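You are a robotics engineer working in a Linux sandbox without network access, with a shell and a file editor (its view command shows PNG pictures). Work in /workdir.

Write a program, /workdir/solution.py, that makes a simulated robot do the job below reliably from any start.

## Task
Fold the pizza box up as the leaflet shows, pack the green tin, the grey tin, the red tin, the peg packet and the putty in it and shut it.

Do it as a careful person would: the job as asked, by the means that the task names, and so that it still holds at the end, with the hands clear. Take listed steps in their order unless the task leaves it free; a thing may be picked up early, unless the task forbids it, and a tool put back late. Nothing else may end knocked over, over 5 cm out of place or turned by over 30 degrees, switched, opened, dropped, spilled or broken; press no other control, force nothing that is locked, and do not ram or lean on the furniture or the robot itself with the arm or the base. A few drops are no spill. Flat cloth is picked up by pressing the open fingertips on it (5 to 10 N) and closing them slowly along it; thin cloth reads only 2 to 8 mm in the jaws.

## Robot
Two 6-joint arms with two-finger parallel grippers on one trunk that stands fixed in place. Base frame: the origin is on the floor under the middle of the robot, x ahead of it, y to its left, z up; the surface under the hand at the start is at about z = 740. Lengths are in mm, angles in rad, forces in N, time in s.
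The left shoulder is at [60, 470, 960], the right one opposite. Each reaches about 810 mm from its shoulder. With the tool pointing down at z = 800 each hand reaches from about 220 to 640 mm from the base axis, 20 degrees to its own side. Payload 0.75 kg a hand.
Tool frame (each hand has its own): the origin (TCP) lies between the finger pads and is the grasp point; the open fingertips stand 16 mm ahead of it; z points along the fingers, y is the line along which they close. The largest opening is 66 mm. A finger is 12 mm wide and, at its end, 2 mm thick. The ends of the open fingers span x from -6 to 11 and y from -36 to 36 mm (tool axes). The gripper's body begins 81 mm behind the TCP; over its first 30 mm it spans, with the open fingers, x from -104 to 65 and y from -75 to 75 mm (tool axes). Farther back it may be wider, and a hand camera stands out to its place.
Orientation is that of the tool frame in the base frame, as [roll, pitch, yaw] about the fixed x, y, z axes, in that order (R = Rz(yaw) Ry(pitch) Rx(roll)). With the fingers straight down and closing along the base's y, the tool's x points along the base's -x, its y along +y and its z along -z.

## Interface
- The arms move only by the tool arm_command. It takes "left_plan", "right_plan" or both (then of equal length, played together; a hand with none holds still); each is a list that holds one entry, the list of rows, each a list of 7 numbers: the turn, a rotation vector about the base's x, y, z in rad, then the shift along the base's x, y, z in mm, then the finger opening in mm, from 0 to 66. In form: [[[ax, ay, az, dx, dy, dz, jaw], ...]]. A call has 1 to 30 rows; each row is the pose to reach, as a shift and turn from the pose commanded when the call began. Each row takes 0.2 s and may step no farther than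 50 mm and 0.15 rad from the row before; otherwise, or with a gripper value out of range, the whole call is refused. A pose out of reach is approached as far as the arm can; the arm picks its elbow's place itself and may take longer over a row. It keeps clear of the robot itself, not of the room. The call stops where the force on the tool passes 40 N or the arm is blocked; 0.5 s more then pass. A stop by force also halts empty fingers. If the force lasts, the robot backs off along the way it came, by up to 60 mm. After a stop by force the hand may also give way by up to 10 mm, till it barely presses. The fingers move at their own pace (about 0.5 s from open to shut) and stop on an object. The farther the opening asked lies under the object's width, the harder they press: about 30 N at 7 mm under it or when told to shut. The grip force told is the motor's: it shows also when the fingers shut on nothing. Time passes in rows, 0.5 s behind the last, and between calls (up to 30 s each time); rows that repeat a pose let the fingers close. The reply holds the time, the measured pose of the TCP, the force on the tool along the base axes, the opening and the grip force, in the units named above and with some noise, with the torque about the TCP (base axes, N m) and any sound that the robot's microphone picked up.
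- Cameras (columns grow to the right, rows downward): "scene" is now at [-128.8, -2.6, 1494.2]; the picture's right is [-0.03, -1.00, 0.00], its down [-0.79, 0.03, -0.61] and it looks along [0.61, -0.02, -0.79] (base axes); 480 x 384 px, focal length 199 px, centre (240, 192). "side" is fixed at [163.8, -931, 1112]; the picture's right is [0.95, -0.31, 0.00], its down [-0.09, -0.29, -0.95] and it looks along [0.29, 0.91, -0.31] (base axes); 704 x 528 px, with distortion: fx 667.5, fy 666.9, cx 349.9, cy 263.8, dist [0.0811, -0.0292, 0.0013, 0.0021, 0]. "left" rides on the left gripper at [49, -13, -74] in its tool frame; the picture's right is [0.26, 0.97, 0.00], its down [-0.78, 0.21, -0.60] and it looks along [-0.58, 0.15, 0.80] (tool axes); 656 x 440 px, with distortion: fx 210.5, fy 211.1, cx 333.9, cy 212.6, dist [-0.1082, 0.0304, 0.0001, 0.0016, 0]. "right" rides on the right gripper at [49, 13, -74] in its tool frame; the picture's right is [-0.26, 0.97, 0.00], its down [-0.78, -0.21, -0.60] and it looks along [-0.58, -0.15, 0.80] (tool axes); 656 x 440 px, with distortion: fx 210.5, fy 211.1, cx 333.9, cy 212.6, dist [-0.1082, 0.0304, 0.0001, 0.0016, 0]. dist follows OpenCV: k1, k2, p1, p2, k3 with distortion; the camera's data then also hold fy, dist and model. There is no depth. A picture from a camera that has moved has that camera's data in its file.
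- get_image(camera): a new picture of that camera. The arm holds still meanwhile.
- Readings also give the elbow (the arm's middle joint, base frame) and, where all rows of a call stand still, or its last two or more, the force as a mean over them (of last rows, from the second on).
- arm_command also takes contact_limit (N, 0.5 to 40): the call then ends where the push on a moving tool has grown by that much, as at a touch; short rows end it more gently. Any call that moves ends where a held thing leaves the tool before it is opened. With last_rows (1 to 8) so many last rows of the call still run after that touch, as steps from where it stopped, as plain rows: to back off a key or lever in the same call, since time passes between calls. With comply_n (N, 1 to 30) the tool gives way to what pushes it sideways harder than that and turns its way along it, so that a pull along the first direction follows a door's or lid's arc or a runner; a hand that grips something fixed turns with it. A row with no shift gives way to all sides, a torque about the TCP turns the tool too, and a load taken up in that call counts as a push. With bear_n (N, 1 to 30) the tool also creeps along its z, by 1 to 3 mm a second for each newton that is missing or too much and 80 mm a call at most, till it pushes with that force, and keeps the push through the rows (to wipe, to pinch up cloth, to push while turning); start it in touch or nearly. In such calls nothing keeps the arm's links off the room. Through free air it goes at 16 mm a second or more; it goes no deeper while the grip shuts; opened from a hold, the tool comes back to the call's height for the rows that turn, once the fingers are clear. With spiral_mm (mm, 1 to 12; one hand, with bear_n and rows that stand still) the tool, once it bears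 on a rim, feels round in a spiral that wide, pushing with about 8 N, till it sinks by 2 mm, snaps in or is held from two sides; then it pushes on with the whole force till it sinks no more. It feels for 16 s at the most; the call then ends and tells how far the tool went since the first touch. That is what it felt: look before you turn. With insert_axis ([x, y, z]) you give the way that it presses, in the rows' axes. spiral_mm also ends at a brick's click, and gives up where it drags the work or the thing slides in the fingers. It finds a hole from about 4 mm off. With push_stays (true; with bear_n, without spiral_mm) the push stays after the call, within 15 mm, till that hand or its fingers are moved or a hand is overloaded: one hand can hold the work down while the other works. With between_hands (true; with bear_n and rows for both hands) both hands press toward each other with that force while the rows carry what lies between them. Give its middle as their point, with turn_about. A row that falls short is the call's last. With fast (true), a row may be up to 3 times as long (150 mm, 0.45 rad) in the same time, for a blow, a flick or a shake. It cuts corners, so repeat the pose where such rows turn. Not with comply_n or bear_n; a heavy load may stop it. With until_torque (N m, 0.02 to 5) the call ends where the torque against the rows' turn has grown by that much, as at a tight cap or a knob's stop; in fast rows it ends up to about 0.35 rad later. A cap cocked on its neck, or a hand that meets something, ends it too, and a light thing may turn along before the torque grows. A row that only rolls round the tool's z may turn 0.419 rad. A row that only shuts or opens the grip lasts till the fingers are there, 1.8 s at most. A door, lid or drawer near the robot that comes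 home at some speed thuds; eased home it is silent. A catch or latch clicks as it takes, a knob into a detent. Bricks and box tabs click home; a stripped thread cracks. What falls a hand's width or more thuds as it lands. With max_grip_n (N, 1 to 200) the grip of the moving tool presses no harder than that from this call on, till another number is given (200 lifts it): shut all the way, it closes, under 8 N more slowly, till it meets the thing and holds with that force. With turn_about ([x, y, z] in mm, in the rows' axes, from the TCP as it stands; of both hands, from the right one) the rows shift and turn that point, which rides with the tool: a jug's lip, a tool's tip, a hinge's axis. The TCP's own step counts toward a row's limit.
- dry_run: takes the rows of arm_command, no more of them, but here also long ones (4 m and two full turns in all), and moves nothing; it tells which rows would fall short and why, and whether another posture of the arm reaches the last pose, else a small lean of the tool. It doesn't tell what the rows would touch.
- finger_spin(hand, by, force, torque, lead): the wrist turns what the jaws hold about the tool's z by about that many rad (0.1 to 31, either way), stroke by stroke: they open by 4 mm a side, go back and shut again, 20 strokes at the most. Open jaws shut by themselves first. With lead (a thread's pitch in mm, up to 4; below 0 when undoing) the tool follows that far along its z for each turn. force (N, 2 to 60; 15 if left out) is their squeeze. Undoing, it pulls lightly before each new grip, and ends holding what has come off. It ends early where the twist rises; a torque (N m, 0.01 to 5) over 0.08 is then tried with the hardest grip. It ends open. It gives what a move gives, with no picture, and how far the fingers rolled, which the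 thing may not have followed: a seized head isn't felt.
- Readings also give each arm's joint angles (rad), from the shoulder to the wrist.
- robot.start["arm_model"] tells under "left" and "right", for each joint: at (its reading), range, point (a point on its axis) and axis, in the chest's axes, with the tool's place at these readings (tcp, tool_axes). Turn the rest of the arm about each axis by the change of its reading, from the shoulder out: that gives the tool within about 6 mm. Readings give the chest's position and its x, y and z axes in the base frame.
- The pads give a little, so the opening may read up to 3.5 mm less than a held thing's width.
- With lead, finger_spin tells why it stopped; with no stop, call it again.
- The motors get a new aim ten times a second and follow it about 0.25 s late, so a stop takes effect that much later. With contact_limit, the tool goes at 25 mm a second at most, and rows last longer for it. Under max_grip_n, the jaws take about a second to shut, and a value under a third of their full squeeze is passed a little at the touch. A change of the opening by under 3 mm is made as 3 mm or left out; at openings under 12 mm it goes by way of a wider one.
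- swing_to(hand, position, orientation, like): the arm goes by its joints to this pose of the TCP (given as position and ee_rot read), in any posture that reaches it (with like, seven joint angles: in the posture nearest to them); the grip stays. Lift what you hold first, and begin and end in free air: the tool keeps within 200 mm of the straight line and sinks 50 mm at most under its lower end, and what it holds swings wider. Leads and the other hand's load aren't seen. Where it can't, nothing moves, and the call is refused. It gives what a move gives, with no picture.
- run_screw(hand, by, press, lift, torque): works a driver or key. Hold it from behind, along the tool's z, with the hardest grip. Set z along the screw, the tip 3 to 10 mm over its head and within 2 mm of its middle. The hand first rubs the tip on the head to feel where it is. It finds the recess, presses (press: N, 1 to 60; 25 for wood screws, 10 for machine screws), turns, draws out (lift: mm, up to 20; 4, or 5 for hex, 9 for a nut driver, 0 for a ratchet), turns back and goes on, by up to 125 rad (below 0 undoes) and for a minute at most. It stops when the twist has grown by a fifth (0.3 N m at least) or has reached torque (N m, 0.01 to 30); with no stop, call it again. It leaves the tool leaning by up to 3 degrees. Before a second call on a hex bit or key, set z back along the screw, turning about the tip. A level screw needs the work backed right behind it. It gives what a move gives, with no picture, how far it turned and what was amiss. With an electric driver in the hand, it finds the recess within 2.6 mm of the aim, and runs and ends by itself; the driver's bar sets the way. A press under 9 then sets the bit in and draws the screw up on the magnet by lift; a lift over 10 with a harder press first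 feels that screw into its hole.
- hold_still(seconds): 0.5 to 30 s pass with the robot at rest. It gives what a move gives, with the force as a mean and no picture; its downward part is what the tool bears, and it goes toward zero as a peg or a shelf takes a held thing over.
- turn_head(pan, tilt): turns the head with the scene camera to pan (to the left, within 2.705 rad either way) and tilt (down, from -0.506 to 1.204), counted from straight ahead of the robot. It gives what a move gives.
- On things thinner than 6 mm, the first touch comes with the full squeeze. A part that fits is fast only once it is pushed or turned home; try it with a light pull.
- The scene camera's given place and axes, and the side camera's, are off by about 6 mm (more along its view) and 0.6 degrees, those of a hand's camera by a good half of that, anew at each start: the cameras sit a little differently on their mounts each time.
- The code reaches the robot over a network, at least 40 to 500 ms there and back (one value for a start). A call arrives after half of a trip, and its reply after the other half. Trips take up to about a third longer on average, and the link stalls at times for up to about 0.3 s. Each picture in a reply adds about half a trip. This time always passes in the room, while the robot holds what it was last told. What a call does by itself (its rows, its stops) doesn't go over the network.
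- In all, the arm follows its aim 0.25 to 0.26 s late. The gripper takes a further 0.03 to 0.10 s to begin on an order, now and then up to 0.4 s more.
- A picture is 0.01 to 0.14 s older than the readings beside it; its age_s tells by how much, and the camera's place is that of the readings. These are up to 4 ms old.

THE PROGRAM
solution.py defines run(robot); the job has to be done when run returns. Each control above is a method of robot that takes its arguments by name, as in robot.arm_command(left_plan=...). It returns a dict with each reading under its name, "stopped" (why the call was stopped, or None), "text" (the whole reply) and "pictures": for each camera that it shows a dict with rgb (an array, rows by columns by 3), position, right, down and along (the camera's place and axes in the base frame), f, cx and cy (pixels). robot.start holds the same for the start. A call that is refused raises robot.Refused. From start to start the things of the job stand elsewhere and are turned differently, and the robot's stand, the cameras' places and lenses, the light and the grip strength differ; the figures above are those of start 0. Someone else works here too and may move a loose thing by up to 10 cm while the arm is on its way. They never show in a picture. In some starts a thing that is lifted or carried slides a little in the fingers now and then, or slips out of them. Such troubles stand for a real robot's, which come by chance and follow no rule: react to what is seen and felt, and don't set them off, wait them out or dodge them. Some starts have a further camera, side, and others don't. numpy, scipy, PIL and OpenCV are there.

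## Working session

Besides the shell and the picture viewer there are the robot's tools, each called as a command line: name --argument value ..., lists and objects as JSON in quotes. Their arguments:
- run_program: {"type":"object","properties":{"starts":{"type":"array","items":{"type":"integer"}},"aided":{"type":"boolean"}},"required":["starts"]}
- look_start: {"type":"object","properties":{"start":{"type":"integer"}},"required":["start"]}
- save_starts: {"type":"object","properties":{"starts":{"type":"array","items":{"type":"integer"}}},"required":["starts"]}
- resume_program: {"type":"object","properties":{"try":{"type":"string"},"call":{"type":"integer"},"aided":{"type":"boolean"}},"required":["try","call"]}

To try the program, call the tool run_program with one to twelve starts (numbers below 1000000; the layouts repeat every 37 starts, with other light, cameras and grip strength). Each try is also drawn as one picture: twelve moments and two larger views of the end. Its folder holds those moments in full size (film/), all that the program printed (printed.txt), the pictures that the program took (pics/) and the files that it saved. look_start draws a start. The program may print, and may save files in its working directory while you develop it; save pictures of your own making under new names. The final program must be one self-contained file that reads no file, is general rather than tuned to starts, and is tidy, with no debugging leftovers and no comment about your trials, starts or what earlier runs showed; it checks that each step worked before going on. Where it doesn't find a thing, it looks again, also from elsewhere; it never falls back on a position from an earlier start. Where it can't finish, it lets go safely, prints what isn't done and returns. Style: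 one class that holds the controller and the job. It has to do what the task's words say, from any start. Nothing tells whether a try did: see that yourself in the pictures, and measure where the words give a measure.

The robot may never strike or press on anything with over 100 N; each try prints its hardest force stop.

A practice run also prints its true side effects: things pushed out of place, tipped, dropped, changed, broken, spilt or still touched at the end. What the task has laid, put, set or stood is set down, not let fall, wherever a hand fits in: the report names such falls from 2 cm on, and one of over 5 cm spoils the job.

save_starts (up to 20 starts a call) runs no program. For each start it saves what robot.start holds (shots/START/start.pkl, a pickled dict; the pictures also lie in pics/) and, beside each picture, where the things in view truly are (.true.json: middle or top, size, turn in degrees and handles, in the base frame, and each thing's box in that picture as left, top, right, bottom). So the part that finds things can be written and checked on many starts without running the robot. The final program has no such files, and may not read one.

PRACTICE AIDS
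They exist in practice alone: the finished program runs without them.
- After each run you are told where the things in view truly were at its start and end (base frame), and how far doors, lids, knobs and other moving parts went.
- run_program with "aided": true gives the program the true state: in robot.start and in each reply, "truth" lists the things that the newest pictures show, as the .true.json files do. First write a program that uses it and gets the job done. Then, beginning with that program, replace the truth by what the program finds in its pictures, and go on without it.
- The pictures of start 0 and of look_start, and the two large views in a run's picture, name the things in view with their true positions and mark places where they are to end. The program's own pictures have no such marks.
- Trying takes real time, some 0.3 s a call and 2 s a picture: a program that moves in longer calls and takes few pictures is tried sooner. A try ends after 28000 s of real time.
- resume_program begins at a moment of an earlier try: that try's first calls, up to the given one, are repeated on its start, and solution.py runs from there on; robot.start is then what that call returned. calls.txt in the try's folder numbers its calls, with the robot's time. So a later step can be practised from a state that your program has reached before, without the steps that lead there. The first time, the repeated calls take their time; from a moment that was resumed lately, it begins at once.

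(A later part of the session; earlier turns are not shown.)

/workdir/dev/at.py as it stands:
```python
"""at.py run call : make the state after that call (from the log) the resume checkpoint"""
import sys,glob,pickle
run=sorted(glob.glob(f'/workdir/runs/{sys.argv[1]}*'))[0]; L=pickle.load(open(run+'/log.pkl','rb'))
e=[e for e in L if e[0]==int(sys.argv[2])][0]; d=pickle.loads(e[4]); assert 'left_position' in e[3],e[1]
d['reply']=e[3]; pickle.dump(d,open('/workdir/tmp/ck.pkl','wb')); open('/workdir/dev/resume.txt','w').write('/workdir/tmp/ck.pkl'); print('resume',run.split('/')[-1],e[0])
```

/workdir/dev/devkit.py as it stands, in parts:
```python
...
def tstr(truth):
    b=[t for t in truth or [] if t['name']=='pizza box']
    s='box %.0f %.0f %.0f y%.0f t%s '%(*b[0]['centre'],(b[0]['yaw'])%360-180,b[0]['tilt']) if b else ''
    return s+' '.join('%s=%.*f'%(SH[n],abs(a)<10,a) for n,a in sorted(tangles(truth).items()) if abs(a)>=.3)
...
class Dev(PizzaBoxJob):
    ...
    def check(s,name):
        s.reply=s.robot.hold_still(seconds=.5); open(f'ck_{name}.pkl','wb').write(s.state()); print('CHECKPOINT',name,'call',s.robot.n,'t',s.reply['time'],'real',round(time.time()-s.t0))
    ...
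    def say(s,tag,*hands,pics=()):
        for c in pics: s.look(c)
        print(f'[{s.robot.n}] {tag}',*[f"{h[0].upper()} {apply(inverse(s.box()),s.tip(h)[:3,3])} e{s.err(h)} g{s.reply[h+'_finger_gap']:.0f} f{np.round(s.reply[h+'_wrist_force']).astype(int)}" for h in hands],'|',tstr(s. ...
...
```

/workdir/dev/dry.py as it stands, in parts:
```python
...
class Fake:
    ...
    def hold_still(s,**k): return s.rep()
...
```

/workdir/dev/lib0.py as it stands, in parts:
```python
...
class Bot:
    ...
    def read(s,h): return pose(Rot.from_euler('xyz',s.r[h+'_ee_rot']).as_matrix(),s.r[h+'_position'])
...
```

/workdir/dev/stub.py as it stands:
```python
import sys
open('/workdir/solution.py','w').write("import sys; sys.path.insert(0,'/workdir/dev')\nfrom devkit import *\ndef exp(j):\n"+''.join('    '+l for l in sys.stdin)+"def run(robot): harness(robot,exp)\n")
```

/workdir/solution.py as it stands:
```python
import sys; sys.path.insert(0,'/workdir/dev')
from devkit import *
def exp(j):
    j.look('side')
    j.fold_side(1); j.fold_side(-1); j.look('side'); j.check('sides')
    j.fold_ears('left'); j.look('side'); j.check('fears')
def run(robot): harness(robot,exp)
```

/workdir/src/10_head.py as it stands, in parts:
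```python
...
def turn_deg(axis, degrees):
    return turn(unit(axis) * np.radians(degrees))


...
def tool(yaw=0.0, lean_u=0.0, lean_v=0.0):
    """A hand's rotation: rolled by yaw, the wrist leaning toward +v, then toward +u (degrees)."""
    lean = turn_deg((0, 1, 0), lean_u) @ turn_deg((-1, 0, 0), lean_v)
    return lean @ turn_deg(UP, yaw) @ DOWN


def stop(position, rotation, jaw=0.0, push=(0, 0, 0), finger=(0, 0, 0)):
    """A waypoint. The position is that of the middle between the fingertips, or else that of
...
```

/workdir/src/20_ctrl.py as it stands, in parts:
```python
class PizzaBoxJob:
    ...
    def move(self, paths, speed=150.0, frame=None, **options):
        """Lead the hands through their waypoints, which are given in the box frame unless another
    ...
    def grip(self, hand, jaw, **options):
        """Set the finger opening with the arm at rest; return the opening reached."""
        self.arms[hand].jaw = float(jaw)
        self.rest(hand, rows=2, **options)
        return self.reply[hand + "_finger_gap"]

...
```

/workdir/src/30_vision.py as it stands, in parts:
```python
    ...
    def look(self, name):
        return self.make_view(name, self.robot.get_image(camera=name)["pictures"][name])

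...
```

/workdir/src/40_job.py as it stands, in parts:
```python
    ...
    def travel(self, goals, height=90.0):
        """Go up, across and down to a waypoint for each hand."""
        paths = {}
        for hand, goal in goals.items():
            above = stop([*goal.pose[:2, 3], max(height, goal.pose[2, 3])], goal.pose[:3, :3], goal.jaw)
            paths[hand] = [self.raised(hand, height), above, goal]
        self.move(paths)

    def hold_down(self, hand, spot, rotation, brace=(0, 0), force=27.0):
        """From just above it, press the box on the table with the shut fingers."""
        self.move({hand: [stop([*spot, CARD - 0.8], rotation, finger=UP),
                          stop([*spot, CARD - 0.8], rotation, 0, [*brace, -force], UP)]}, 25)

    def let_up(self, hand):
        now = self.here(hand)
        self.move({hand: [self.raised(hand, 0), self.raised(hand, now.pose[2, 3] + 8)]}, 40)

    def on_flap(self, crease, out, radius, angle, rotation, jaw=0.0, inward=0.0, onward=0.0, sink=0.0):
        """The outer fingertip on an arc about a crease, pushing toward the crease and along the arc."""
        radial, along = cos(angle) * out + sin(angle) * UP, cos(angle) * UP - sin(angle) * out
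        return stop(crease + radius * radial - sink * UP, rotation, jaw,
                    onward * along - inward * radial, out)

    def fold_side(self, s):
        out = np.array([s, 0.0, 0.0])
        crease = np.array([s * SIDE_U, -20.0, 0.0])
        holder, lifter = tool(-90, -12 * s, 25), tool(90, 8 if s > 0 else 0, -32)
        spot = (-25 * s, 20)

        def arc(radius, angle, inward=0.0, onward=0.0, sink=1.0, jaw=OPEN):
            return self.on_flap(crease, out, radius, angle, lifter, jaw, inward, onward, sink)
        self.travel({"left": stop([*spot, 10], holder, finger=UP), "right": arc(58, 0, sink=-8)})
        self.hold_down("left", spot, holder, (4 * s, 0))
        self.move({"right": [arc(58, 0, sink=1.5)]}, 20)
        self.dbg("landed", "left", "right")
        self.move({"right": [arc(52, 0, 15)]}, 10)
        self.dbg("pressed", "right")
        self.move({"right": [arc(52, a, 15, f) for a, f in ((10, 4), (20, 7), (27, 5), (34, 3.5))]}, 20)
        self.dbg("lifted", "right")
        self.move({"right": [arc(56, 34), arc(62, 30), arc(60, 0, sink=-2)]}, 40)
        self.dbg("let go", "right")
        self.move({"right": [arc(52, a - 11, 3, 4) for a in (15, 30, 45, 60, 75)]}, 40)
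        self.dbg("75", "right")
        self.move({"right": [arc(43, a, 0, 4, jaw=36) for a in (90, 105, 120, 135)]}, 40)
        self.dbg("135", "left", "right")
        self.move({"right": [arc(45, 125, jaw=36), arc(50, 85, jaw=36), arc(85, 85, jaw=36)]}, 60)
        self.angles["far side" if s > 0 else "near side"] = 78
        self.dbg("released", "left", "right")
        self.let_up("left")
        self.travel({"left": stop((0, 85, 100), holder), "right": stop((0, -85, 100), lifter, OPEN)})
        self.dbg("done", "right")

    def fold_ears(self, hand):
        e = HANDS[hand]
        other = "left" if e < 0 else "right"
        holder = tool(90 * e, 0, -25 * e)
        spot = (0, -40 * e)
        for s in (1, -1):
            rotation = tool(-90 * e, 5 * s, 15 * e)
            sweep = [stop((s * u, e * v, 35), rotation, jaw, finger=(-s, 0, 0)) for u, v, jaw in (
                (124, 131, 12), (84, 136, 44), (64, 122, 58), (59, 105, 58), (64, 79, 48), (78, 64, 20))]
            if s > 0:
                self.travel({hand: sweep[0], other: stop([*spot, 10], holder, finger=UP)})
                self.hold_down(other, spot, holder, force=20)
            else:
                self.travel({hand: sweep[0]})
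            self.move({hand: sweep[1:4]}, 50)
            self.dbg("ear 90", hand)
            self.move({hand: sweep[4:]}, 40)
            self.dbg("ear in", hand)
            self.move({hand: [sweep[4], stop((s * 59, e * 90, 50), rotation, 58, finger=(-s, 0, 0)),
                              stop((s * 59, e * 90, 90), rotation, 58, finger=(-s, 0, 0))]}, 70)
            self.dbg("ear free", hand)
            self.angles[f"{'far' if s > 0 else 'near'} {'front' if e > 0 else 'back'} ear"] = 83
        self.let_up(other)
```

resume_program --try "024_start2" --call 32 --aided true

```text
start 2: the program ran to its end; ended at 131 s after 37 calls; force stops 0; side effects: none; picture: runs/025_start2/film.png
truly, at the start (base frame, mm): pizza box middle [361.0, -26.0, 741.0], turned -178.0 degrees; green tin middle [562.0, 15.0, 752.0], turned 104.0 degrees; pizza box inside top [361.0, -28.0, 743.0], turned -178.0 degrees; grey tin middle [579.0, 99.0, 752.0], turned 154.0 degrees; red tin middle [635.0, 72.0, 752.0], turned 96.0 degrees; peg packet middle [601.0, -87.0, 749.0], turned 168.0 degrees; putty middle [592.0, -183.0, 750.0], turned 64.0 degrees; pizza box inner wall middle [354.0, 156.0, 741.0], turned to -0.0 degrees (shut 90.0, open 0.0); pizza box wall top middle [355.0, 127.0, 741.0], turned to -0.0 degrees (shut 90.0, open 0.0); pizza box front wall middle [356.0, 97.0, 741.0], turned to -0.0 degrees (shut 90.0, open 0.0); pizza box right front ear middle [238.0, 92.0, 741.0], turned to -0.0 degrees (shut 90.0, open 0.0); pizza box back wall middle [366.0, -149.0, 741.0], turned to -0.0 degrees (shut 90.0, open 0.0); pizza box right back ear middle [248.0, -153.0, 741.0], turned to 0.0 degrees (shut 90.0, open 0.0); pizza box left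 front ear middle [474.0, 101.0, 741.0], turned to -0.0 degrees (shut 90.0, open 0.0); pizza box right side middle [243.0, -31.0, 741.0], turned to 0.0 degrees (shut 90.0, open 0.0); pizza box lid middle [371.0, -267.0, 741.0], turned to 0.0 degrees (shut 90.0, open 0.0)
truly, at the end (base frame, mm): pizza box middle [377.0, -31.0, 741.0], turned 179.0 degrees; green tin middle [562.0, 15.0, 752.0], turned 104.0 degrees; pizza box inside top [377.0, -33.0, 743.0], turned 179.0 degrees; grey tin middle [579.0, 99.0, 752.0], turned 154.0 degrees; red tin middle [635.0, 72.0, 752.0], turned 96.0 degrees; peg packet middle [601.0, -87.0, 749.0], turned 168.0 degrees; putty middle [592.0, -183.0, 750.0], turned 64.0 degrees; pizza box back wall middle [375.0, -154.0, 741.0], turned to -0.0 degrees (shut 90.0, open 0.0); pizza box right front ear middle [261.0, 93.0, 742.0], turned to 0.0 degrees (shut 90.0, open 0.0); pizza box left side middle [495.0, -33.0, 746.0], turned to 9.4 degrees (shut 90.0, open 0.0); pizza box right side middle [259.0, -29.0, 742.0], turned to 0.1 degrees (shut 90.0, open 0.0); pizza box left back ear middle [493.0, -155.0, 746.0], turned to 0.0 degrees (shut 90.0, open 0.0); pizza box front wall middle [379.0, 92.0, 742.0], turned to 0.0 degrees (shut 90.0, open 0.0); pizza box right back ear middle [257.0, -152.0, 742.0], turned to 0.1 degrees (shut 90.0, open 0.0); pizza box wall top middle [379.0, 122.0, 742.0], turned to -0.0 degrees (shut 90.0, open 0.0); pizza box inner wall middle [380.0, 152.0, 742.0], turned to -0.0 degrees (shut 90.0, open 0.0)
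truly, parts that move: pizza box inner wall turns from 90 (shut) to 0 (open) degrees: -0 at the start, -0 to -0 on the way, -0 at the end; pizza box wall top turns from 90 (shut) to 0 (open) degrees: -0 at the start, -0 to -0 on the way, -0 at the end; pizza box front wall turns from 90 (shut) to 0 (open) degrees: -0 at the start, -0 to -0 on the way, 0 at the end; pizza box right front ear turns from 90 (shut) to 0 (open) degrees: -0 at the start, -0 to -0 on the way, 0 at the end; pizza box back wall turns from 90 (shut) to 0 (open) degrees: -0 at the start, -0 to 0.1 on the way, -0 at the end; pizza box right back ear turns from 90 (shut) to 0 (open) degrees: 0 at the start, 0 to 0.1 on the way, 0.1 at the end; pizza box left front ear turns from 90 (shut) to 0 (open) degrees: -0 at the start, -0 to -0 on the way, 0 at the end; pizza box right side turns from 90 (shut) to 0 (open) degrees: 0 at the start, 0 to 0.1 on the way, 0.1 at the end
```

```bash
cd /workdir; ./o
```

```text
== /workdir/runs/025_start2
[36] landed L [-22.1  15.    5.3] e[ 3.4 -0.2  1.1] g0 f[-1 -2 24] R [116.7 -13.8   7.2] e[-0.5  1.7  1.4] g65 f[-9 -8  5] | box 381 -30 741 y1 t0 
[37] pressed R [108.  -15.3   8.7] e[-3.2  0.2  2.3] g66 f[24  8 -4] | box 379 -31 741 y0 t0 FS=1.4
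[38] lifted R [100.2 -19.1  31.3] e[-2.1 -3.6 -4.1] g66 f[20  6 -2] | box 377 -32 741 y-1 t0 FS=27
[39] let go R [119.6 -16.5   8.8] e[ 0.4 -1.  -0.5] g66 f[-9 -6  3] | box 377 -32 741 y-1 t0 FS=7.9
[40] 75 R [67.3 -7.9 47.7] e[-14.7   7.6  -5.4] g66 f[ 9  6 -3] | box 377 -32 741 y-1 t0 FS=9.4
[41] 135 L [-25.6  14.1   5.2] e[-0.1 -1.1  1.1] g0 f[-2 -3 28] R [ 33.7 -13.4  28.3] e[-9.9  2.1 -6.4] g36 f[ 7  5 -4] | box 377 -32 741 y-1 t0 FS=9.4
[42] released L [-25.6  14.2   5.2] e[-0.1 -1.   1.1] g0 f[-2 -3 29] R [ 82.5 -15.7  88. ] e[ 1.  -0.1 -0.9] g36 f[ 0 -1 -4] | box 377 -32 741 y-1 t0 FS=9.4
[44] done R [ -1.7 -84.2 101.3] e[-1.7  0.8  1.3] g66 f[ 6  4 -2] | box 377 -32 741 y-1 t0 FS=9.4
[47] landed L [25.  16.1  4.9] e[-0.5  0.9  0.7] g0 f[-2  6 30] R [-120.3  -13.1    5.5] e[-3.8  2.4  4.2] g65 f[ -6 -10  15] | box 377 -32 741 y-1 t0 FS=9.4
[48] pressed R [-63.6 -28.   12. ] e[ 46.9 -12.5  10.2] g66 f[ 0 -1 -1] | box 377 -32 741 y-1 t0 FS=9.4
[49] lifted R [-63.2 -29.6  32.1] e[ 38.4 -14.1   1.2] g66 f[ 0  2 -3] | box 377 -32 741 y-1 t0 FS=9.4
[50] let go R [-116.9  -14.6    6. ] e[1.6 0.9 1.1] g66 f[ 0 -1  7] | box 377 -32 741 y-1 t0 FS=9.4
[51] 75 R [-69.2 -19.3  49.4] e[12.1 -3.8  0.8] g66 f[-1  0 -5] | box 377 -32 741 y-1 t0 FS=9.4
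[52] 135 L [24.8 16.   5. ] e[-0.6  0.8  0.8] g0 f[ 0  5 32] R [-38.  -21.1  29.9] e[ 5.1 -5.6 -2.3] g36 f[-5 -4  3] | box 377 -32 741 y-1 t0 FS=9.4
[53] released L [24.8 16.   5. ] e[-0.6  0.8  0.8] g0 f[ 1  4 32] R [-80.2 -15.8  85.9] e[ 0.7 -0.3 -0.6] g36 f[ 2  0 -4] | box 377 -32 741 y-1 t0 FS=9.4
[55] done R [  1.1 -87.3 100.7] e[ 1.1 -2.3  0.7] g66 f[-5 -2  1] | box 377 -32 741 y-1 t0 FS=9.4
CHECKPOINT sides call 57 t 103.9 real 85
[60] ear 90 L [ 86.7 100.2  33.2] e[-1.3  0.3 -0.7] g58 f[-8  7  1] | box 377 -31 741 y-1 t0 FS=9.4
[61] ear in L [87.7 58.9 36.2] e[-0.4 -0.   0.7] g20 f[-10   8   1] | box 377 -31 741 y-1 t0 FS=9.4
[62] ear free L [86.  85.6 89.1] e[-2.   0.7  0.3] g58 f[ 0 -1 -4] | box 377 -31 741 y-1 t0 FS=9.4
[64] ear 90 L [-88.8 100.5  33.1] e[-0.8  0.6 -0.7] g58 f[-4  6  2] | box 377 -31 741 y-1 t0 FS=9.4
[65] ear in L [-86.8  58.9  34.1] e[ 1.3  0.1 -1.3] g20 f[-2  7  2] | box 377 -31 741 y-1 t0 FS=9.4
[66] ear free L [-89.7  85.1  88.3] e[-1.7  0.2 -0.5] g58 f[ 0  0 -4] | box 377 -31 741 y-1 t0 FS=9.4
CHECKPOINT fears call 69 t 130.5 real 122
real 122
```

```bash
cd /workdir; python3 - <<'E'
s=open('src/40_job.py').read()
a=s.index('        self.travel({"left": stop([*spot, 10]'); b=s.index('        self.dbg("75"')
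s=s[:a]+'''
        def meet_edge():
            self.move({"right": [arc(62, 0, sink=1.5), arc(53, 0, 2), arc(53, 0, 6)]}, 20)
            off = self.lag("right") @ out
            self.dbg("met %.1f" % off, "right")
            return off
        self.locate()
        self.travel({"left": stop([*spot, 10], holder, finger=UP), "right": arc(62, 0, sink=-8)})
        self.hold_down("left", spot, holder, (4 * s, 0), 30)
        meet_edge()
        self.move({"right": [arc(52, 0, 14)] + [arc(52, a, n, f) for a, n, f in ((10, 14, 4), (20, 14, 7), (28, 12, 5), (36, 10, 3.5))] + [arc(56, 34), arc(64, 30), arc(62, 0, sink=-4)]}, 45)
        self.dbg("let go", "left", "right")
        meet_edge()
        self.move({"right": [arc(53, a, n, 3.5, sink=11) for a, n in ((20, 7), (32, 6), (45, 5), (60, 3), (75, 1))]}, 40)
'''+s[b:]
s=s.replace('''        spot = (0, -40 * e)
''','''        spot = (0, -40 * e)
        self.locate()
''')
open('src/40_job.py','w').write(s)
d=open('dev/devkit.py').read()
d=d.replace("    dbg=say\n","""    dbg=say
    def true_place(s):
        b=[t for t in s.robot.truth or [] if t['name']=='pizza box']
        return np.array([b[0]['centre'][0]+5,b[0]['centre'][1]-.7,s.true_yaw(b[0])]) if b else s.place
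    def true_yaw(s,b):
        P={t['name'][10:]:np.array(t['pivot'][:2]) for t in s.robot.truth if 'pivot' in t}
        if 'front wall' in P and 'back wall' in P: d=P['front wall']-P['back wall']; return (np.arctan2(-d[0],d[1])+np.radians(b['yaw']%360-180))/2
        return np.radians(b['yaw']%360-180)
    def locate(s): s.place=s.true_place()
""")
open('dev/devkit.py','w').write(d)
E
python3 dev/dry.py
```

```text
49 both hands 12.91 L mount R rail
50 both hands 12.41 L mount R rail
dry ok, calls 62 robot time 75
```

resume_program --try "024_start2" --call 32 --aided true

```text
start 2: the program ran to its end; ended at 131 s after 35 calls; force stops 0; side effects: none; picture: runs/026_start2/film.png
truly, at the start (base frame, mm): pizza box middle [361.0, -26.0, 741.0], turned -178.0 degrees; green tin middle [562.0, 15.0, 752.0], turned 104.0 degrees; pizza box inside top [361.0, -28.0, 743.0], turned -178.0 degrees; grey tin middle [579.0, 99.0, 752.0], turned 154.0 degrees; red tin middle [635.0, 72.0, 752.0], turned 96.0 degrees; peg packet middle [601.0, -87.0, 749.0], turned 168.0 degrees; putty middle [592.0, -183.0, 750.0], turned 64.0 degrees; pizza box inner wall middle [354.0, 156.0, 741.0], turned to -0.0 degrees (shut 90.0, open 0.0); pizza box wall top middle [355.0, 127.0, 741.0], turned to -0.0 degrees (shut 90.0, open 0.0); pizza box front wall middle [356.0, 97.0, 741.0], turned to -0.0 degrees (shut 90.0, open 0.0); pizza box right front ear middle [238.0, 92.0, 741.0], turned to -0.0 degrees (shut 90.0, open 0.0); pizza box back wall middle [366.0, -149.0, 741.0], turned to -0.0 degrees (shut 90.0, open 0.0); pizza box right back ear middle [248.0, -153.0, 741.0], turned to 0.0 degrees (shut 90.0, open 0.0); pizza box left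 front ear middle [474.0, 101.0, 741.0], turned to -0.0 degrees (shut 90.0, open 0.0); pizza box right side middle [243.0, -31.0, 741.0], turned to 0.0 degrees (shut 90.0, open 0.0); pizza box lid middle [371.0, -267.0, 741.0], turned to 0.0 degrees (shut 90.0, open 0.0)
truly, at the end (base frame, mm): pizza box middle [380.0, -30.0, 741.0], turned 180.0 degrees; green tin middle [562.0, 15.0, 752.0], turned 104.0 degrees; pizza box inside top [380.0, -32.0, 743.0], turned 180.0 degrees; grey tin middle [579.0, 99.0, 752.0], turned 154.0 degrees; red tin middle [635.0, 72.0, 752.0], turned 96.0 degrees; peg packet middle [601.0, -87.0, 749.0], turned 168.0 degrees; putty middle [592.0, -183.0, 750.0], turned 64.0 degrees; pizza box back wall middle [379.0, -153.0, 742.0], turned to 0.0 degrees (shut 90.0, open 0.0); pizza box left side middle [481.0, -30.0, 766.0], turned to 68.3 degrees (shut 90.0, open 0.0); pizza box right front ear middle [262.0, 93.0, 742.0], turned to 0.0 degrees (shut 90.0, open 0.0); pizza box right side middle [262.0, -30.0, 742.0], turned to 0.1 degrees (shut 90.0, open 0.0); pizza box left back ear middle [481.0, -153.0, 766.0], turned to -0.2 degrees (shut 90.0, open 0.0); pizza box front wall middle [380.0, 93.0, 742.0], turned to 0.3 degrees (shut 90.0, open 0.0); pizza box right back ear middle [261.0, -152.0, 742.0], turned to 0.8 degrees (shut 90.0, open 0.0); pizza box wall top middle [380.0, 123.0, 742.0], turned to 0.8 degrees (shut 90.0, open 0.0); pizza box inner wall middle [380.0, 153.0, 743.0], turned to 0.6 degrees (shut 90.0, open 0.0)
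truly, parts that move: pizza box inner wall turns from 90 (shut) to 0 (open) degrees: -0 at the start, -0 to 0.7 on the way, 0.6 at the end; pizza box wall top turns from 90 (shut) to 0 (open) degrees: -0 at the start, -0 to 0.9 on the way, 0.8 at the end; pizza box front wall turns from 90 (shut) to 0 (open) degrees: -0 at the start, -0.1 to 0.4 on the way, 0.3 at the end; pizza box right front ear turns from 90 (shut) to 0 (open) degrees: -0 at the start, -0 to -0 on the way, 0 at the end; pizza box back wall turns from 90 (shut) to 0 (open) degrees: -0 at the start, -0 to 0.2 on the way, 0 at the end; pizza box right back ear turns from 90 (shut) to 0 (open) degrees: 0 at the start, 0 to 0.8 on the way, 0.8 at the end; pizza box left front ear turns from 90 (shut) to 0 (open) degrees: -0 at the start, -0.2 to 19.2 on the way, 6.6 at the end; pizza box right side turns from 90 (shut) to 0 (open) degrees: 0 at the start, 0 to 0.1 on the way, 0.1 at the end
```

```bash
cd /workdir; ./o
```

```text
== /workdir/runs/026_start2
[36] met 0.8 R [113.  -14.1   7.4] e[0.8 1.4 1. ] g66 f[14  4  3] | box 381 -30 741 y1 t0 
[37] let go L [-22.4  15.6   5.4] e[3.1 0.4 1.2] g0 f[-2 -1 31] R [120.2 -14.3  10.6] e[-1.   1.2 -0.8] g66 f[-9 -5  2] | box 380 -31 741 y0 t0 FS=10
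[38] met -1.6 R [110.6 -13.4   7.4] e[-1.6  2.1  1. ] g66 f[14  4  5] | box 380 -31 741 y0 t0 FS=10
[39] 75 R [ 72.6 -13.6  49.4] e[-0.3  1.9  1.8] g66 f[12  8 -4] | box 380 -31 741 y0 t0 FS=73
[40] 135 L [-22.4  15.7   5.4] e[3.1 0.5 1.2] g0 f[-3 -2 30] R [ 42.3 -13.2  37.5] e[-1.4  2.3  2.8] g37 f[9 5 1] | box 380 -31 741 y0 t0 FS=134
[41] released L [-22.4  15.6   5.4] e[3.1 0.4 1.2] g0 f[-2 -1 30] R [ 83.1 -16.5  89.3] e[ 1.7 -1.   0.3] g36 f[-1  0 -4] | box 380 -31 741 y0 t0 FS=68
[43] done R [  0.4 -85.2 101.5] e[ 0.4 -0.2  1.5] g66 f[ 6  4 -3] | box 380 -31 741 y0 t0 FS=68
[46] met 0.2 R [-111.7  -11.5    6.4] e[-0.2  4.   4.5] g66 f[-6  0 -1] | box 380 -31 741 y0 t0 FS=68
[47] let go L [28.3 15.4  5. ] e[2.8 0.2 0.8] g0 f[ 5  0 29] R [-121.1  -16.4    6.5] e[-0.6 -0.9 -0.3] g66 f[1 0 1] | box 379 -31 741 y0 t0 FS=68
[48] met -12.1 R [-99.4 -15.3   8. ] e[12.1  0.3  6.2] g66 f[ 0 -1 -2] | box 379 -31 741 y0 t0 FS=68
[49] 75 R [-62.5 -18.8  43.5] e[ 9.7 -3.3  0.5] g66 f[-5 -3  2] | box 379 -31 741 y0 t0 FS=68
[50] 135 L [28.1 15.5  5. ] e[2.6 0.3 0.8] g0 f[ 6 -2 31] R [-37.5 -19.7  30.5] e[ 5.6 -4.2 -1.7] g36 f[-4 -3  4] | box 379 -31 741 y0 t0 FS=68
[51] released L [28.  15.6  5. ] e[2.5 0.4 0.8] g0 f[ 5 -1 30] R [-81.5 -14.8  85.1] e[-0.6  0.7 -1.4] g36 f[ 0  0 -5] | box 379 -31 741 y0 t0 FS=68
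[53] done R [  0.3 -87.5 100.8] e[ 0.3 -2.5  0.8] g66 f[-5 -3  1] | box 378 -30 741 y1 t0 FS=68
CHECKPOINT sides call 55 t 104.8 real 80
[58] ear 90 L [113.7 126.4  35.8] e[25.7 26.5  2. ] g58 f[-4 13  6] | box 379 -30 741 y1 t0 FFE=19 FS=96 top=0.7
[59] ear in L [117.5  93.6  36.2] e[29.4 34.7  0.7] g20 f[-8 22  6] | box 381 -32 741 y-1 t0 FFE=11 FS=87 top=0.6
[60] ear free L [88.6 87.1 90.1] e[0.6 2.2 1.3] g58 f[ 0 -1 -3] | box 379 -31 741 y0 t0 FFE=6.6 FS=68 front=0.4 inner=0.7 NBE=0.8 top=0.9
[62] ear 90 L [-88.2 100.8  33.4] e[-0.2  0.9 -0.5] g58 f[-2  5  2] | box 379 -31 741 y0 t0 FS=68 front=0.4 inner=0.6 NBE=0.8 top=0.9
[63] ear in L [-86.9  59.3  34. ] e[ 1.2  0.4 -1.5] g20 f[-3  6  1] | box 379 -31 741 y0 t0 FS=68 front=0.4 inner=0.6 NBE=0.8 top=0.8
[64] ear free L [-86.5  84.6  89.1] e[ 1.6 -0.2  0.2] g58 f[ 0  0 -4] | box 379 -31 741 y0 t0 FS=68 front=0.4 inner=0.6 NBE=0.8 top=0.8
CHECKPOINT fears call 67 t 131.3 real 116
real 116
```

```bash
cd /workdir; python3 dev/at.py 026 40; python3 dev/stub.py <<'E'
j.look('side')
out=np.array([1.,0,0]); crease=np.array([SIDE_U,-20,0]); R=tool(90,8,-32)
def arc(r,a,f=0,jaw=36): return j.on_flap(crease,out,r,a,R,jaw,0,f,-1)
for a,f in((140,8),(146,13),(152,19),(158,25)):
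    j.move({'right':[arc(43,110),arc(43,130,3),arc(43,a,f)]},40); j.say('f%d'%f,'right')
    j.move({'right':[arc(43,135),arc(43,110),arc(43,85),arc(43,60)]},40); j.say('   rest','right')
E
python3 dev/dry.py
```

```text
resume 026_start2 40
43 both hands 14.94 L mount R rail
dry ok, calls 48 robot time 25
```

resume_program --try "026_start2" --call 40 --aided true

```text
start 2: the program ran to its end; ended at 95 s after 9 calls; force stops 0; side effects: pz box is still touched; picture: runs/027_start2/film.png
truly, at the start (base frame, mm): pizza box middle [361.0, -26.0, 741.0], turned -178.0 degrees; green tin middle [562.0, 15.0, 752.0], turned 104.0 degrees; pizza box inside top [361.0, -28.0, 743.0], turned -178.0 degrees; grey tin middle [579.0, 99.0, 752.0], turned 154.0 degrees; red tin middle [635.0, 72.0, 752.0], turned 96.0 degrees; peg packet middle [601.0, -87.0, 749.0], turned 168.0 degrees; putty middle [592.0, -183.0, 750.0], turned 64.0 degrees; pizza box inner wall middle [354.0, 156.0, 741.0], turned to -0.0 degrees (shut 90.0, open 0.0); pizza box wall top middle [355.0, 127.0, 741.0], turned to -0.0 degrees (shut 90.0, open 0.0); pizza box front wall middle [356.0, 97.0, 741.0], turned to -0.0 degrees (shut 90.0, open 0.0); pizza box right front ear middle [238.0, 92.0, 741.0], turned to -0.0 degrees (shut 90.0, open 0.0); pizza box back wall middle [366.0, -149.0, 741.0], turned to -0.0 degrees (shut 90.0, open 0.0); pizza box right back ear middle [248.0, -153.0, 741.0], turned to 0.0 degrees (shut 90.0, open 0.0); pizza box left front ear middle [474.0, 101.0, 741.0], turned to -0.0 degrees (shut 90.0, open 0.0); pizza box right side middle [243.0, -31.0, 741.0], turned to 0.0 degrees (shut 90.0, open 0.0); pizza box lid middle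 [371.0, -267.0, 741.0], turned to 0.0 degrees (shut 90.0, open 0.0)
truly, at the end (base frame, mm): pizza box middle [380.0, -31.0, 741.0], turned -180.0 degrees; green tin middle [562.0, 15.0, 752.0], turned 104.0 degrees; pizza box inside top [380.0, -32.0, 743.0], turned -180.0 degrees; grey tin middle [579.0, 99.0, 752.0], turned 154.0 degrees; red tin middle [635.0, 72.0, 752.0], turned 96.0 degrees; peg packet middle [601.0, -87.0, 749.0], turned 168.0 degrees; putty middle [592.0, -183.0, 750.0], turned 64.0 degrees; pizza box left side middle [471.0, -30.0, 768.0], turned to 90.7 degrees (shut 90.0, open 0.0); pizza box right side middle [261.0, -31.0, 742.0], turned to 0.1 degrees (shut 90.0, open 0.0); pizza box left back ear middle [490.0, -146.0, 768.0], turned to -38.0 degrees (shut 90.0, open 0.0); pizza box front wall middle [379.0, 93.0, 741.0], turned to 0.0 degrees (shut 90.0, open 0.0); pizza box wall top middle [379.0, 122.0, 742.0], turned to -0.0 degrees (shut 90.0, open 0.0); pizza box right front ear middle [261.0, 91.0, 742.0], turned to 0.0 degrees (shut 90.0, open 0.0); pizza box left front ear middle [488.0, 86.0, 768.0], turned to -38.0 degrees (shut 90.0, open 0.0); pizza box back wall middle [380.0, -154.0, 741.0], turned to 0.1 degrees (shut 90.0, open 0.0); pizza box inner wall middle [378.0, 152.0, 742.0], turned to -0.0 degrees (shut 90.0, open 0.0)
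truly, parts that move: pizza box inner wall turns from 90 (shut) to 0 (open) degrees: -0 at the start, -0 to -0 on the way, -0 at the end; pizza box wall top turns from 90 (shut) to 0 (open) degrees: -0 at the start, -0 to -0 on the way, -0 at the end; pizza box front wall turns from 90 (shut) to 0 (open) degrees: -0 at the start, -0 to -0 on the way, 0 at the end; pizza box right front ear turns from 90 (shut) to 0 (open) degrees: -0 at the start, -0 to -0 on the way, 0 at the end; pizza box back wall turns from 90 (shut) to 0 (open) degrees: -0 at the start, -0 to 0.1 on the way, 0.1 at the end; pizza box right back ear turns from 90 (shut) to 0 (open) degrees: 0 at the start, 0 to 0 on the way, 0 at the end; pizza box left front ear turns from 90 (shut) to 0 (open) degrees: -0 at the start, -77.1 to -0 on the way, -38 at the end; pizza box right side turns from 90 (shut) to 0 (open) degrees: 0 at the start, 0 to 0.1 on the way, 0.1 at the end
```

```bash
cd /workdir; ./o
```

```text
== /workdir/runs/027_start2
[42] f8 R [ 42.5 -16.   33.2] e[ 1.4 -0.4 -0.8] g37 f[11  5  8] | box 380 -31 741 y0 t0 FBE=-6.3 FFE=-6.4 FS=139
[43]    rest R [ 95.2 -17.2  42.5] e[-0.3 -1.7 -1. ] g36 f[-9 -6  1] | box 380 -31 741 y0 t0 FBE=-1.3 FFE=-1.2 FS=75
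[44] f13 R [ 41.6 -16.5  30.4] e[ 3.2 -1.   0.1] g37 f[12  3 14] | box 380 -31 741 y0 t0 FBE=-13 FFE=-13 FS=142
[45]    rest R [ 95.1 -16.2  43. ] e[-0.5 -0.7 -0.5] g36 f[-9 -4  1] | box 380 -31 741 y0 t0 FBE=-5.8 FFE=-5.8 FS=80
[46] f19 R [ 38.4 -17.5  28.2] e[ 2.3 -2.   1.7] g37 f[12  2 20] | box 380 -31 741 y0 t0 FBE=-28 FFE=-28 FS=148
[47]    rest R [ 95.3 -16.2  42.4] e[-0.2 -0.7 -1.1] g36 f[-9 -6  2] | box 380 -31 741 y0 t0 FBE=-18 FFE=-18 FS=84
[48] f25 R [ 32.4 -16.3  20.4] e[-1.8 -0.8 -2. ] g38 f[12  5 20] | box 380 -31 741 y0 t0 FBE=-77 FFE=-77 FS=161
[49]    rest R [ 95.7 -17.1  43.1] e[ 0.2 -1.6 -0.4] g36 f[-9 -7  2] | box 380 -31 741 y0 t0 FBE=-38 FFE=-38 FS=91
real 38
```

```bash
cd /workdir; python3 - <<'E'
s=open('src/40_job.py').read()
s=s.replace("tool(90, 8 if s > 0 else 0, -32)","turn_deg(UP, -8 * s) @ tool(90, 6 * s, -32)")
s=s.replace("for a in (90, 105, 120, 135)]}","for a in (90, 105, 120, 135)] + [arc(43, 150, 0, 18, jaw=36)]}")
s=s.replace("[arc(45, 125, jaw=36), arc(50, 85, jaw=36), arc(85, 85, jaw=36)]}, 60","[arc(43, a, jaw=36) for a in (135, 110, 85, 72)] + [arc(85, 80, jaw=36)]}, 50")
s=s.replace("= 78\n","= 84\n").replace("tool(-90, -12 * s, 25)","tool(-90, -10 * s, 28)")
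a=s.index('    def fold_ears')
s=s[:a]+'''    def fold_ears(self, hand):
        e = HANDS[hand]
        other = "left" if e < 0 else "right"
        holder = tool(90 * e, 0, -25 * e)
        spot = (0, -75 * e)
        self.locate()
        for s in (1, -1):
            def at(angle, jaw, height=36):
                spin = turn_deg(UP, s * e * angle)
                return stop((s * (SIDE_U + 3), e * EAR_V, height) + spin @ (0, e * 36, 0),
                            spin @ tool(-90 * s * e), jaw)
            if s > 0:
                self.travel({hand: at(-15, 50), other: stop([*spot, 10], holder, finger=UP)})
                self.hold_down(other, spot, holder, force=20)
            else:
                self.travel({hand: at(-15, 50)})
            self.grip(hand, 0)
            self.dbg("pinched", hand)
            self.move({hand: [at(angle, 0) for angle in range(0, 151, 15)]}, 80)
            self.dbg("ear in", hand)
            self.move({hand: [at(angle, 0) for angle in (130, 110, 90)] + [at(88, 24), at(88, 24, 80)]}, 80)
            self.dbg("ear free", hand)
            self.angles[f"{'far' if s > 0 else 'near'} {'front' if e > 0 else 'back'} ear"] = 83
        self.let_up(other)

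'''
open('src/40_job.py','w').write(s)
E
echo /workdir/runs/005_start2/ck_cal.pkl > dev/resume.txt
python3 dev/stub.py <<'E'
j.look('side')
P={'left':np.array([0,70,0.]),'right':np.array([0,-240,0.])}
R={'left':tool(0,0,10),'right':tool(0,0,0)}
def both(w,f=(0,0,0)): return {h:[stop(P[h]+UP*w,R[h],0,f)] for h in HANDS}
j.move(both(30)); j.move(both(8),40); j.move(both(2,(0,0,-4)),15)
j.place=np.array([402,-8,0.]); j.move(both(2,(1,0,-4)),30); j.move(both(60)); j.say('moved')
j.place=np.array([395,-10,0.]); j.check('placed')
j.fold_side(1); j.fold_side(-1); j.look('side'); j.check('sides')
j.fold_ears('left'); j.look('side'); j.check('fears')
E
sed -i "s/^    def locate(s): s.place=s.true_place()/    def locate(s): s.place=s.place if hasattr(s,'dry') else s.true_place()/" dev/devkit.py; python3 dev/dry.py
```

```text
33 both hands 9.07 L mount R rail
34 both hands 9.03 L mount R rail
43 both hands 9.07 L mount R rail
44 both hands 9.03 L mount R rail
55 both hands 1.98 L mount R mount
57 both hands 1.73 L mount R mount
dry ok, calls 58 robot time 100
```

```bash
cd /workdir; sed -i 's/spot = (-25 \* s, 20)/spot = (-25 * s, 28)/; s/holder = tool(90 \* e, 0, -25 \* e)/holder = tool(0, 0, -20 * e)/' src/40_job.py; python3 dev/dry.py
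```

```text
55 both hands 11.25 L mount R rail
57 both hands 11.62 L mount R rail
dry ok, calls 58 robot time 102
```

resume_program --try "005_start2" --call 21 --aided true

```text
start 2: the program ran to its end; ended at 146 s after 43 calls; force stops 1, the hardest at 40 N; side effects: none; picture: runs/028_start2/film.png
truly, at the start (base frame, mm): pizza box middle [361.0, -26.0, 741.0], turned -178.0 degrees; green tin middle [562.0, 15.0, 752.0], turned 104.0 degrees; pizza box inside top [361.0, -28.0, 743.0], turned -178.0 degrees; grey tin middle [579.0, 99.0, 752.0], turned 154.0 degrees; red tin middle [635.0, 72.0, 752.0], turned 96.0 degrees; peg packet middle [601.0, -87.0, 749.0], turned 168.0 degrees; putty middle [592.0, -183.0, 750.0], turned 64.0 degrees; pizza box inner wall middle [354.0, 156.0, 741.0], turned to -0.0 degrees (shut 90.0, open 0.0); pizza box wall top middle [355.0, 127.0, 741.0], turned to -0.0 degrees (shut 90.0, open 0.0); pizza box front wall middle [356.0, 97.0, 741.0], turned to -0.0 degrees (shut 90.0, open 0.0); pizza box right front ear middle [238.0, 92.0, 741.0], turned to -0.0 degrees (shut 90.0, open 0.0); pizza box back wall middle [366.0, -149.0, 741.0], turned to -0.0 degrees (shut 90.0, open 0.0); pizza box right back ear middle [248.0, -153.0, 741.0], turned to 0.0 degrees (shut 90.0, open 0.0); pizza box left front ear middle [474.0, 101.0, 741.0], turned to -0.0 degrees (shut 90.0, open 0.0); pizza box right side middle [243.0, -31.0, 741.0], turned to 0.0 degrees (shut 90.0, open 0.0); pizza box lid middle [371.0, -267.0, 741.0], turned to 0.0 degrees (shut 90.0, open 0.0)
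truly, at the end (base frame, mm): pizza box middle [399.0, -12.0, 741.0], turned -179.0 degrees; green tin middle [562.0, 15.0, 752.0], turned 104.0 degrees; pizza box inside top [399.0, -14.0, 743.0], turned -179.0 degrees; grey tin middle [579.0, 99.0, 752.0], turned 154.0 degrees; red tin middle [635.0, 72.0, 752.0], turned 96.0 degrees; peg packet middle [601.0, -87.0, 749.0], turned 168.0 degrees; putty middle [592.0, -183.0, 750.0], turned 64.0 degrees; pizza box back wall middle [401.0, -135.0, 741.0], turned to -0.0 degrees (shut 90.0, open 0.0); pizza box left back ear middle [505.0, -132.0, 766.0], turned to -13.9 degrees (shut 90.0, open 0.0); pizza box right back ear middle [284.0, -137.0, 751.0], turned to 0.0 degrees (shut 90.0, open 0.0); pizza box left side middle [496.0, -10.0, 768.0], turned to 77.2 degrees (shut 90.0, open 0.0); pizza box right side middle [282.0, -14.0, 751.0], turned to 20.7 degrees (shut 90.0, open 0.0); pizza box lid middle [403.0, -253.0, 741.0], turned to 0.0 degrees (shut 90.0, open 0.0); pizza box front wall middle [396.0, 111.0, 742.0], turned to 0.1 degrees (shut 90.0, open 0.0); pizza box right front ear middle [280.0, 109.0, 751.0], turned to -0.0 degrees (shut 90.0, open 0.0); pizza box wall top middle [396.0, 141.0, 742.0], turned to -0.0 degrees (shut 90.0, open 0.0)
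truly, parts that move: pizza box inner wall turns from 90 (shut) to 0 (open) degrees: -0 at the start, -0 to -0 on the way, -0 at the end; pizza box wall top turns from 90 (shut) to 0 (open) degrees: -0 at the start, -0 to -0 on the way, -0 at the end; pizza box front wall turns from 90 (shut) to 0 (open) degrees: -0 at the start, -0 to 0.2 on the way, 0.1 at the end; pizza box right front ear turns from 90 (shut) to 0 (open) degrees: -0 at the start, -0 to -0 on the way, -0 at the end; pizza box back wall turns from 90 (shut) to 0 (open) degrees: -0 at the start, -0 to 0.2 on the way, -0 at the end; pizza box right back ear turns from 90 (shut) to 0 (open) degrees: 0 at the start, 0 to 0.1 on the way, 0 at the end; pizza box left front ear turns from 90 (shut) to 0 (open) degrees: -0 at the start, -23.3 to -0 on the way, -14 at the end; pizza box right side turns from 90 (shut) to 0 (open) degrees: 0 at the start, 0 to 42 on the way, 20.7 at the end
```

```bash
cd /workdir; ./o
```

```text
== /workdir/runs/028_start2
[27] moved | box 388 -14 742 y2 t0 
CHECKPOINT placed call 28 t 40.1 real 15
[31] met -0.3 R [112.6 -10.6   6. ] e[-0.3  0.4  0.8] g66 f[ 5 -1  5] | box 388 -14 741 y2 t0 
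[32] let go L [-24.3  23.3   5.7] e[1.1 0.  1.2] g0 f[ 0 -6 30] R [122.1  -9.7  10.5] e[0.1 1.3 0.3] g66 f[-10  -6   3] | box 387 -15 741 y1 t0 FS=9.2
[33] met 1.3 R [114.2 -10.3   6.1] e[1.3 0.7 0.9] g66 f[8 2 3] | box 387 -15 741 y1 t0 FS=9.2
[34] 75 R [73.1 -8.3 49.1] e[-0.5  2.7  2.7] g66 f[12  7 -3] | box 387 -15 741 y1 t0 FS=74
[35] 135 L [-24.3  23.3   5.7] e[1.1 0.  1.2] g0 f[-2 -3 29] R [37.  -9.9 30. ] e[-0.5  3.2  4.8] g37 f[12  4 19] | box 387 -15 741 y1 t0 FBE=-23 FFE=-23 FS=146
[36] released L [-24.3  23.4   5.7] e[1.1 0.1 1.2] g0 f[-2 -4 30] R [ 89.5 -13.   86.5] e[ 0.1  0.1 -0.8] g36 f[ 1  0 -4] | box 387 -15 741 y1 t0 FBE=-14 FFE=-14 FS=78
[38] done R [  0.4 -83.9  99.3] e[ 0.4  1.1 -0.7] g66 f[ 6  4 -2] | box 387 -15 741 y1 t0 FBE=-14 FFE=-14 FS=78
[41] met 0.4 R [-113.4   -8.7    7.9] e[-0.4  2.3  2.6] g66 f[-8 -4  0] | box 387 -15 741 y1 t0 FFE=-14 FS=78 NS=0.3
[42] let go L [27.4 25.5  5.3] e[1.9 2.2 0.9] g0 f[ 8 -4 31] R [-121.9  -10.9    9.6] e[ 0.   0.1 -0.6] g66 f[1 1 2] | box 387 -16 741 y1 t0 FFE=-14 FS=78 NS=3.2
[43] met -0.1 R [-112.8  -10.     7.8] e[0.1 1.  2.5] g66 f[-9 -4  0] | box 387 -16 741 y1 t0 FFE=-14 FS=78 NS=3.5
[44] 75 R [-100.3   -8.1   38.7] e[-26.6   2.9  -7.7] g66 f[-18 -13   6] | box 387 -15 741 y1 t0 FFE=-14 FS=78 NS=42
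  !! call 45 stopped: stopped in row 1 (left hand): the force on the tool passed its limit at 40 N (the readings are from after the stop); the commanded pose is now the measured one
[45] 135 L [29.4 25.5  6.7] e[3.9 2.2 2.2] g0 f[-1  1 -1] R [-103.2   -5.2   39.9] e[0. 0. 0.] g51 f[0 1 0] | box 395 -15 741 y1 t0 FFE=-14 FS=77 NS=26
[46] released L [29.4 25.6  6.5] e[3.9 2.3 2. ] g0 f[-1  1  1] R [-89.8 -15.3  84.1] e[-0.3 -2.2 -3.2] g36 f[ 0  0 -3] | box 395 -15 741 y1 t0 FFE=-14 FS=77 NS=21
[48] done R [ -0.6 -89.8  98.3] e[-0.6 -4.8 -1.7] g66 f[-4 -3  2] | box 395 -15 741 y1 t0 FBE=-14 FFE=-14 FS=77 NS=21
CHECKPOINT sides call 50 t 105.1 real 87
[53] pinched L [143.9 111.5  91.6] e[ 40.  -16.4  55.6] g0 f[-9  5  0] | box 397 -13 741 y1 t0 FBE=-14 FFE=-14 FS=77 NS=21
[55] ear in L [96.6 78.2 78.3] e[20.1 16.1 42.3] g0 f[ 3 -3 -3] | box 397 -13 741 y1 t0 FBE=-14 FFE=-14 FS=77 NS=21
[56] ear free L [ 79.7 102.1 139.8] e[21.2  7.7 59.8] g24 f[-1 -1 -3] | box 397 -13 741 y1 t0 FBE=-14 FFE=-14 FS=77 NS=21
[58] pinched L [-87.3 140.   93.9] e[16.6 12.  57.9] g0 f[-1  0  2] | box 397 -13 741 y1 t0 FBE=-14 FS=77 NS=21
[60] ear in L [-54.1  68.6  94.1] e[22.4  6.5 58.1] g0 f[-4  6  0] | box 397 -13 741 y1 t0 FBE=-14 FS=77 NS=21
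[61] ear free L [-37.5 100.7 142.4] e[21.   6.2 62.4] g24 f[ 0 -1 -4] | box 397 -13 741 y1 t0 FBE=-14 FS=77 NS=21
CHECKPOINT fears call 64 t 145.5 real 132
real 132
```

```bash
cd /workdir; python3 dev/at.py 028 34; python3 dev/stub.py <<'E'
j.look('side')
out=np.array([1.,0,0]); crease=np.array([SIDE_U,-20,0]); R=turn_deg(UP, -8) @ tool(90, 6, -32)
def arc(r,a,f=0,jaw=36): return j.on_flap(crease,out,r,a,R,jaw,0,f,-1)
for hold in (0,0,0,0,10,20):
    j.move({'right':[arc(43,90,3),arc(43,110,3),arc(43,130,3),arc(43,138,6)]},50)
    if hold: j.robot.hold_still(seconds=hold)
    print(hold,tstr(j.robot.truth))
    j.move({'right':[arc(43,135),arc(43,110),arc(43,85),arc(43,60)]},50); print('   rest',tstr(j.robot.truth))
E
python3 dev/dry.py
```

```text
resume 028_start2 34
35 both hands 13.86 L mount R rail
36 both hands 14.11 L mount R rail
37 both hands 13.94 L mount R rail
38 both hands 14.11 L mount R rail
39 both hands 13.94 L mount R rail
40 both hands 14.11 L mount R rail
41 both hands 13.94 L mount R rail
42 both hands 14.11 L mount R rail
43 both hands 13.94 L mount R rail
45 both hands 14.11 L mount R rail
46 both hands 13.94 L mount R rail
48 both hands 14.11 L mount R rail
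dry ok, calls 48 robot time 26
```

resume_program --try "028_start2" --call 34 --aided true

```text
start 2: the program ran to its end; ended at 123 s after 15 calls; force stops 0; side effects: pz box is still touched; picture: runs/029_start2/film.png
truly, at the start (base frame, mm): pizza box middle [361.0, -26.0, 741.0], turned -178.0 degrees; green tin middle [562.0, 15.0, 752.0], turned 104.0 degrees; pizza box inside top [361.0, -28.0, 743.0], turned -178.0 degrees; grey tin middle [579.0, 99.0, 752.0], turned 154.0 degrees; red tin middle [635.0, 72.0, 752.0], turned 96.0 degrees; peg packet middle [601.0, -87.0, 749.0], turned 168.0 degrees; putty middle [592.0, -183.0, 750.0], turned 64.0 degrees; pizza box inner wall middle [354.0, 156.0, 741.0], turned to -0.0 degrees (shut 90.0, open 0.0); pizza box wall top middle [355.0, 127.0, 741.0], turned to -0.0 degrees (shut 90.0, open 0.0); pizza box front wall middle [356.0, 97.0, 741.0], turned to -0.0 degrees (shut 90.0, open 0.0); pizza box right front ear middle [238.0, 92.0, 741.0], turned to -0.0 degrees (shut 90.0, open 0.0); pizza box back wall middle [366.0, -149.0, 741.0], turned to -0.0 degrees (shut 90.0, open 0.0); pizza box right back ear middle [248.0, -153.0, 741.0], turned to 0.0 degrees (shut 90.0, open 0.0); pizza box left front ear middle [474.0, 101.0, 741.0], turned to -0.0 degrees (shut 90.0, open 0.0); pizza box right side middle [243.0, -31.0, 741.0], turned to 0.0 degrees (shut 90.0, open 0.0); pizza box lid middle [371.0, -267.0, 741.0], turned to 0.0 degrees (shut 90.0, open 0.0)
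truly, at the end (base frame, mm): pizza box middle [386.0, -15.0, 741.0], turned -179.0 degrees; green tin middle [562.0, 15.0, 752.0], turned 104.0 degrees; pizza box inside top [386.0, -17.0, 743.0], turned -179.0 degrees; grey tin middle [579.0, 99.0, 752.0], turned 154.0 degrees; red tin middle [635.0, 72.0, 752.0], turned 96.0 degrees; peg packet middle [601.0, -87.0, 749.0], turned 168.0 degrees; putty middle [592.0, -183.0, 750.0], turned 64.0 degrees; pizza box left side middle [481.0, -14.0, 768.0], turned to 84.1 degrees (shut 90.0, open 0.0); pizza box right side middle [268.0, -16.0, 742.0], turned to 0.1 degrees (shut 90.0, open 0.0); pizza box front wall middle [385.0, 108.0, 741.0], turned to 0.0 degrees (shut 90.0, open 0.0); pizza box left back ear middle [482.0, -137.0, 768.0], turned to -0.8 degrees (shut 90.0, open 0.0); pizza box wall top middle [385.0, 138.0, 742.0], turned to -0.0 degrees (shut 90.0, open 0.0); pizza box right front ear middle [267.0, 106.0, 742.0], turned to 0.0 degrees (shut 90.0, open 0.0); pizza box left front ear middle [480.0, 108.0, 768.0], turned to -0.8 degrees (shut 90.0, open 0.0); pizza box back wall middle [387.0, -138.0, 741.0], turned to 0.1 degrees (shut 90.0, open 0.0); pizza box inner wall middle [385.0, 167.0, 742.0], turned to -0.0 degrees (shut 90.0, open 0.0)
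truly, parts that move: pizza box inner wall turns from 90 (shut) to 0 (open) degrees: -0 at the start, -0 to -0 on the way, -0 at the end; pizza box wall top turns from 90 (shut) to 0 (open) degrees: -0 at the start, -0 to -0 on the way, -0 at the end; pizza box front wall turns from 90 (shut) to 0 (open) degrees: -0 at the start, -0 to -0 on the way, 0 at the end; pizza box right front ear turns from 90 (shut) to 0 (open) degrees: -0 at the start, -0 to -0 on the way, 0 at the end; pizza box back wall turns from 90 (shut) to 0 (open) degrees: -0 at the start, -0 to 0.1 on the way, 0.1 at the end; pizza box right back ear turns from 90 (shut) to 0 (open) degrees: 0 at the start, 0 to 0 on the way, 0 at the end; pizza box left front ear turns from 90 (shut) to 0 (open) degrees: -0 at the start, -14 to -0 on the way, -0.8 at the end; pizza box right side turns from 90 (shut) to 0 (open) degrees: 0 at the start, 0 to 0.1 on the way, 0.1 at the end
```

```bash
cd /workdir; ./o
```

```text
== /workdir/runs/029_start2
0 box 387 -15 741 y1 t0 FBE=-3.1 FFE=-3.1 FS=137
   rest box 387 -15 741 y1 t0 FBE=-1.1 FFE=-1.1 FS=70
0 box 387 -15 741 y1 t0 FBE=-4.2 FFE=-4.2 FS=137
   rest box 387 -15 741 y1 t0 FBE=-0.9 FFE=-0.9 FS=74
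0 box 387 -15 741 y1 t0 FBE=-4.4 FFE=-4.4 FS=137
   rest box 387 -15 741 y1 t0 FBE=-0.8 FFE=-0.8 FS=77
0 box 387 -15 741 y1 t0 FBE=-5.1 FFE=-5.1 FS=138
   rest box 387 -15 741 y1 t0 FBE=-0.7 FFE=-0.7 FS=79
10 box 386 -15 741 y1 t0 FBE=-14 FFE=-14 FS=141
   rest box 386 -15 741 y1 t0 FBE=-0.8 FFE=-0.8 FS=84
20 box 386 -15 741 y1 t0 FBE=-13 FFE=-13 FS=141
   rest box 386 -15 741 y1 t0 FBE=-0.8 FFE=-0.8 FS=84
real 67
```

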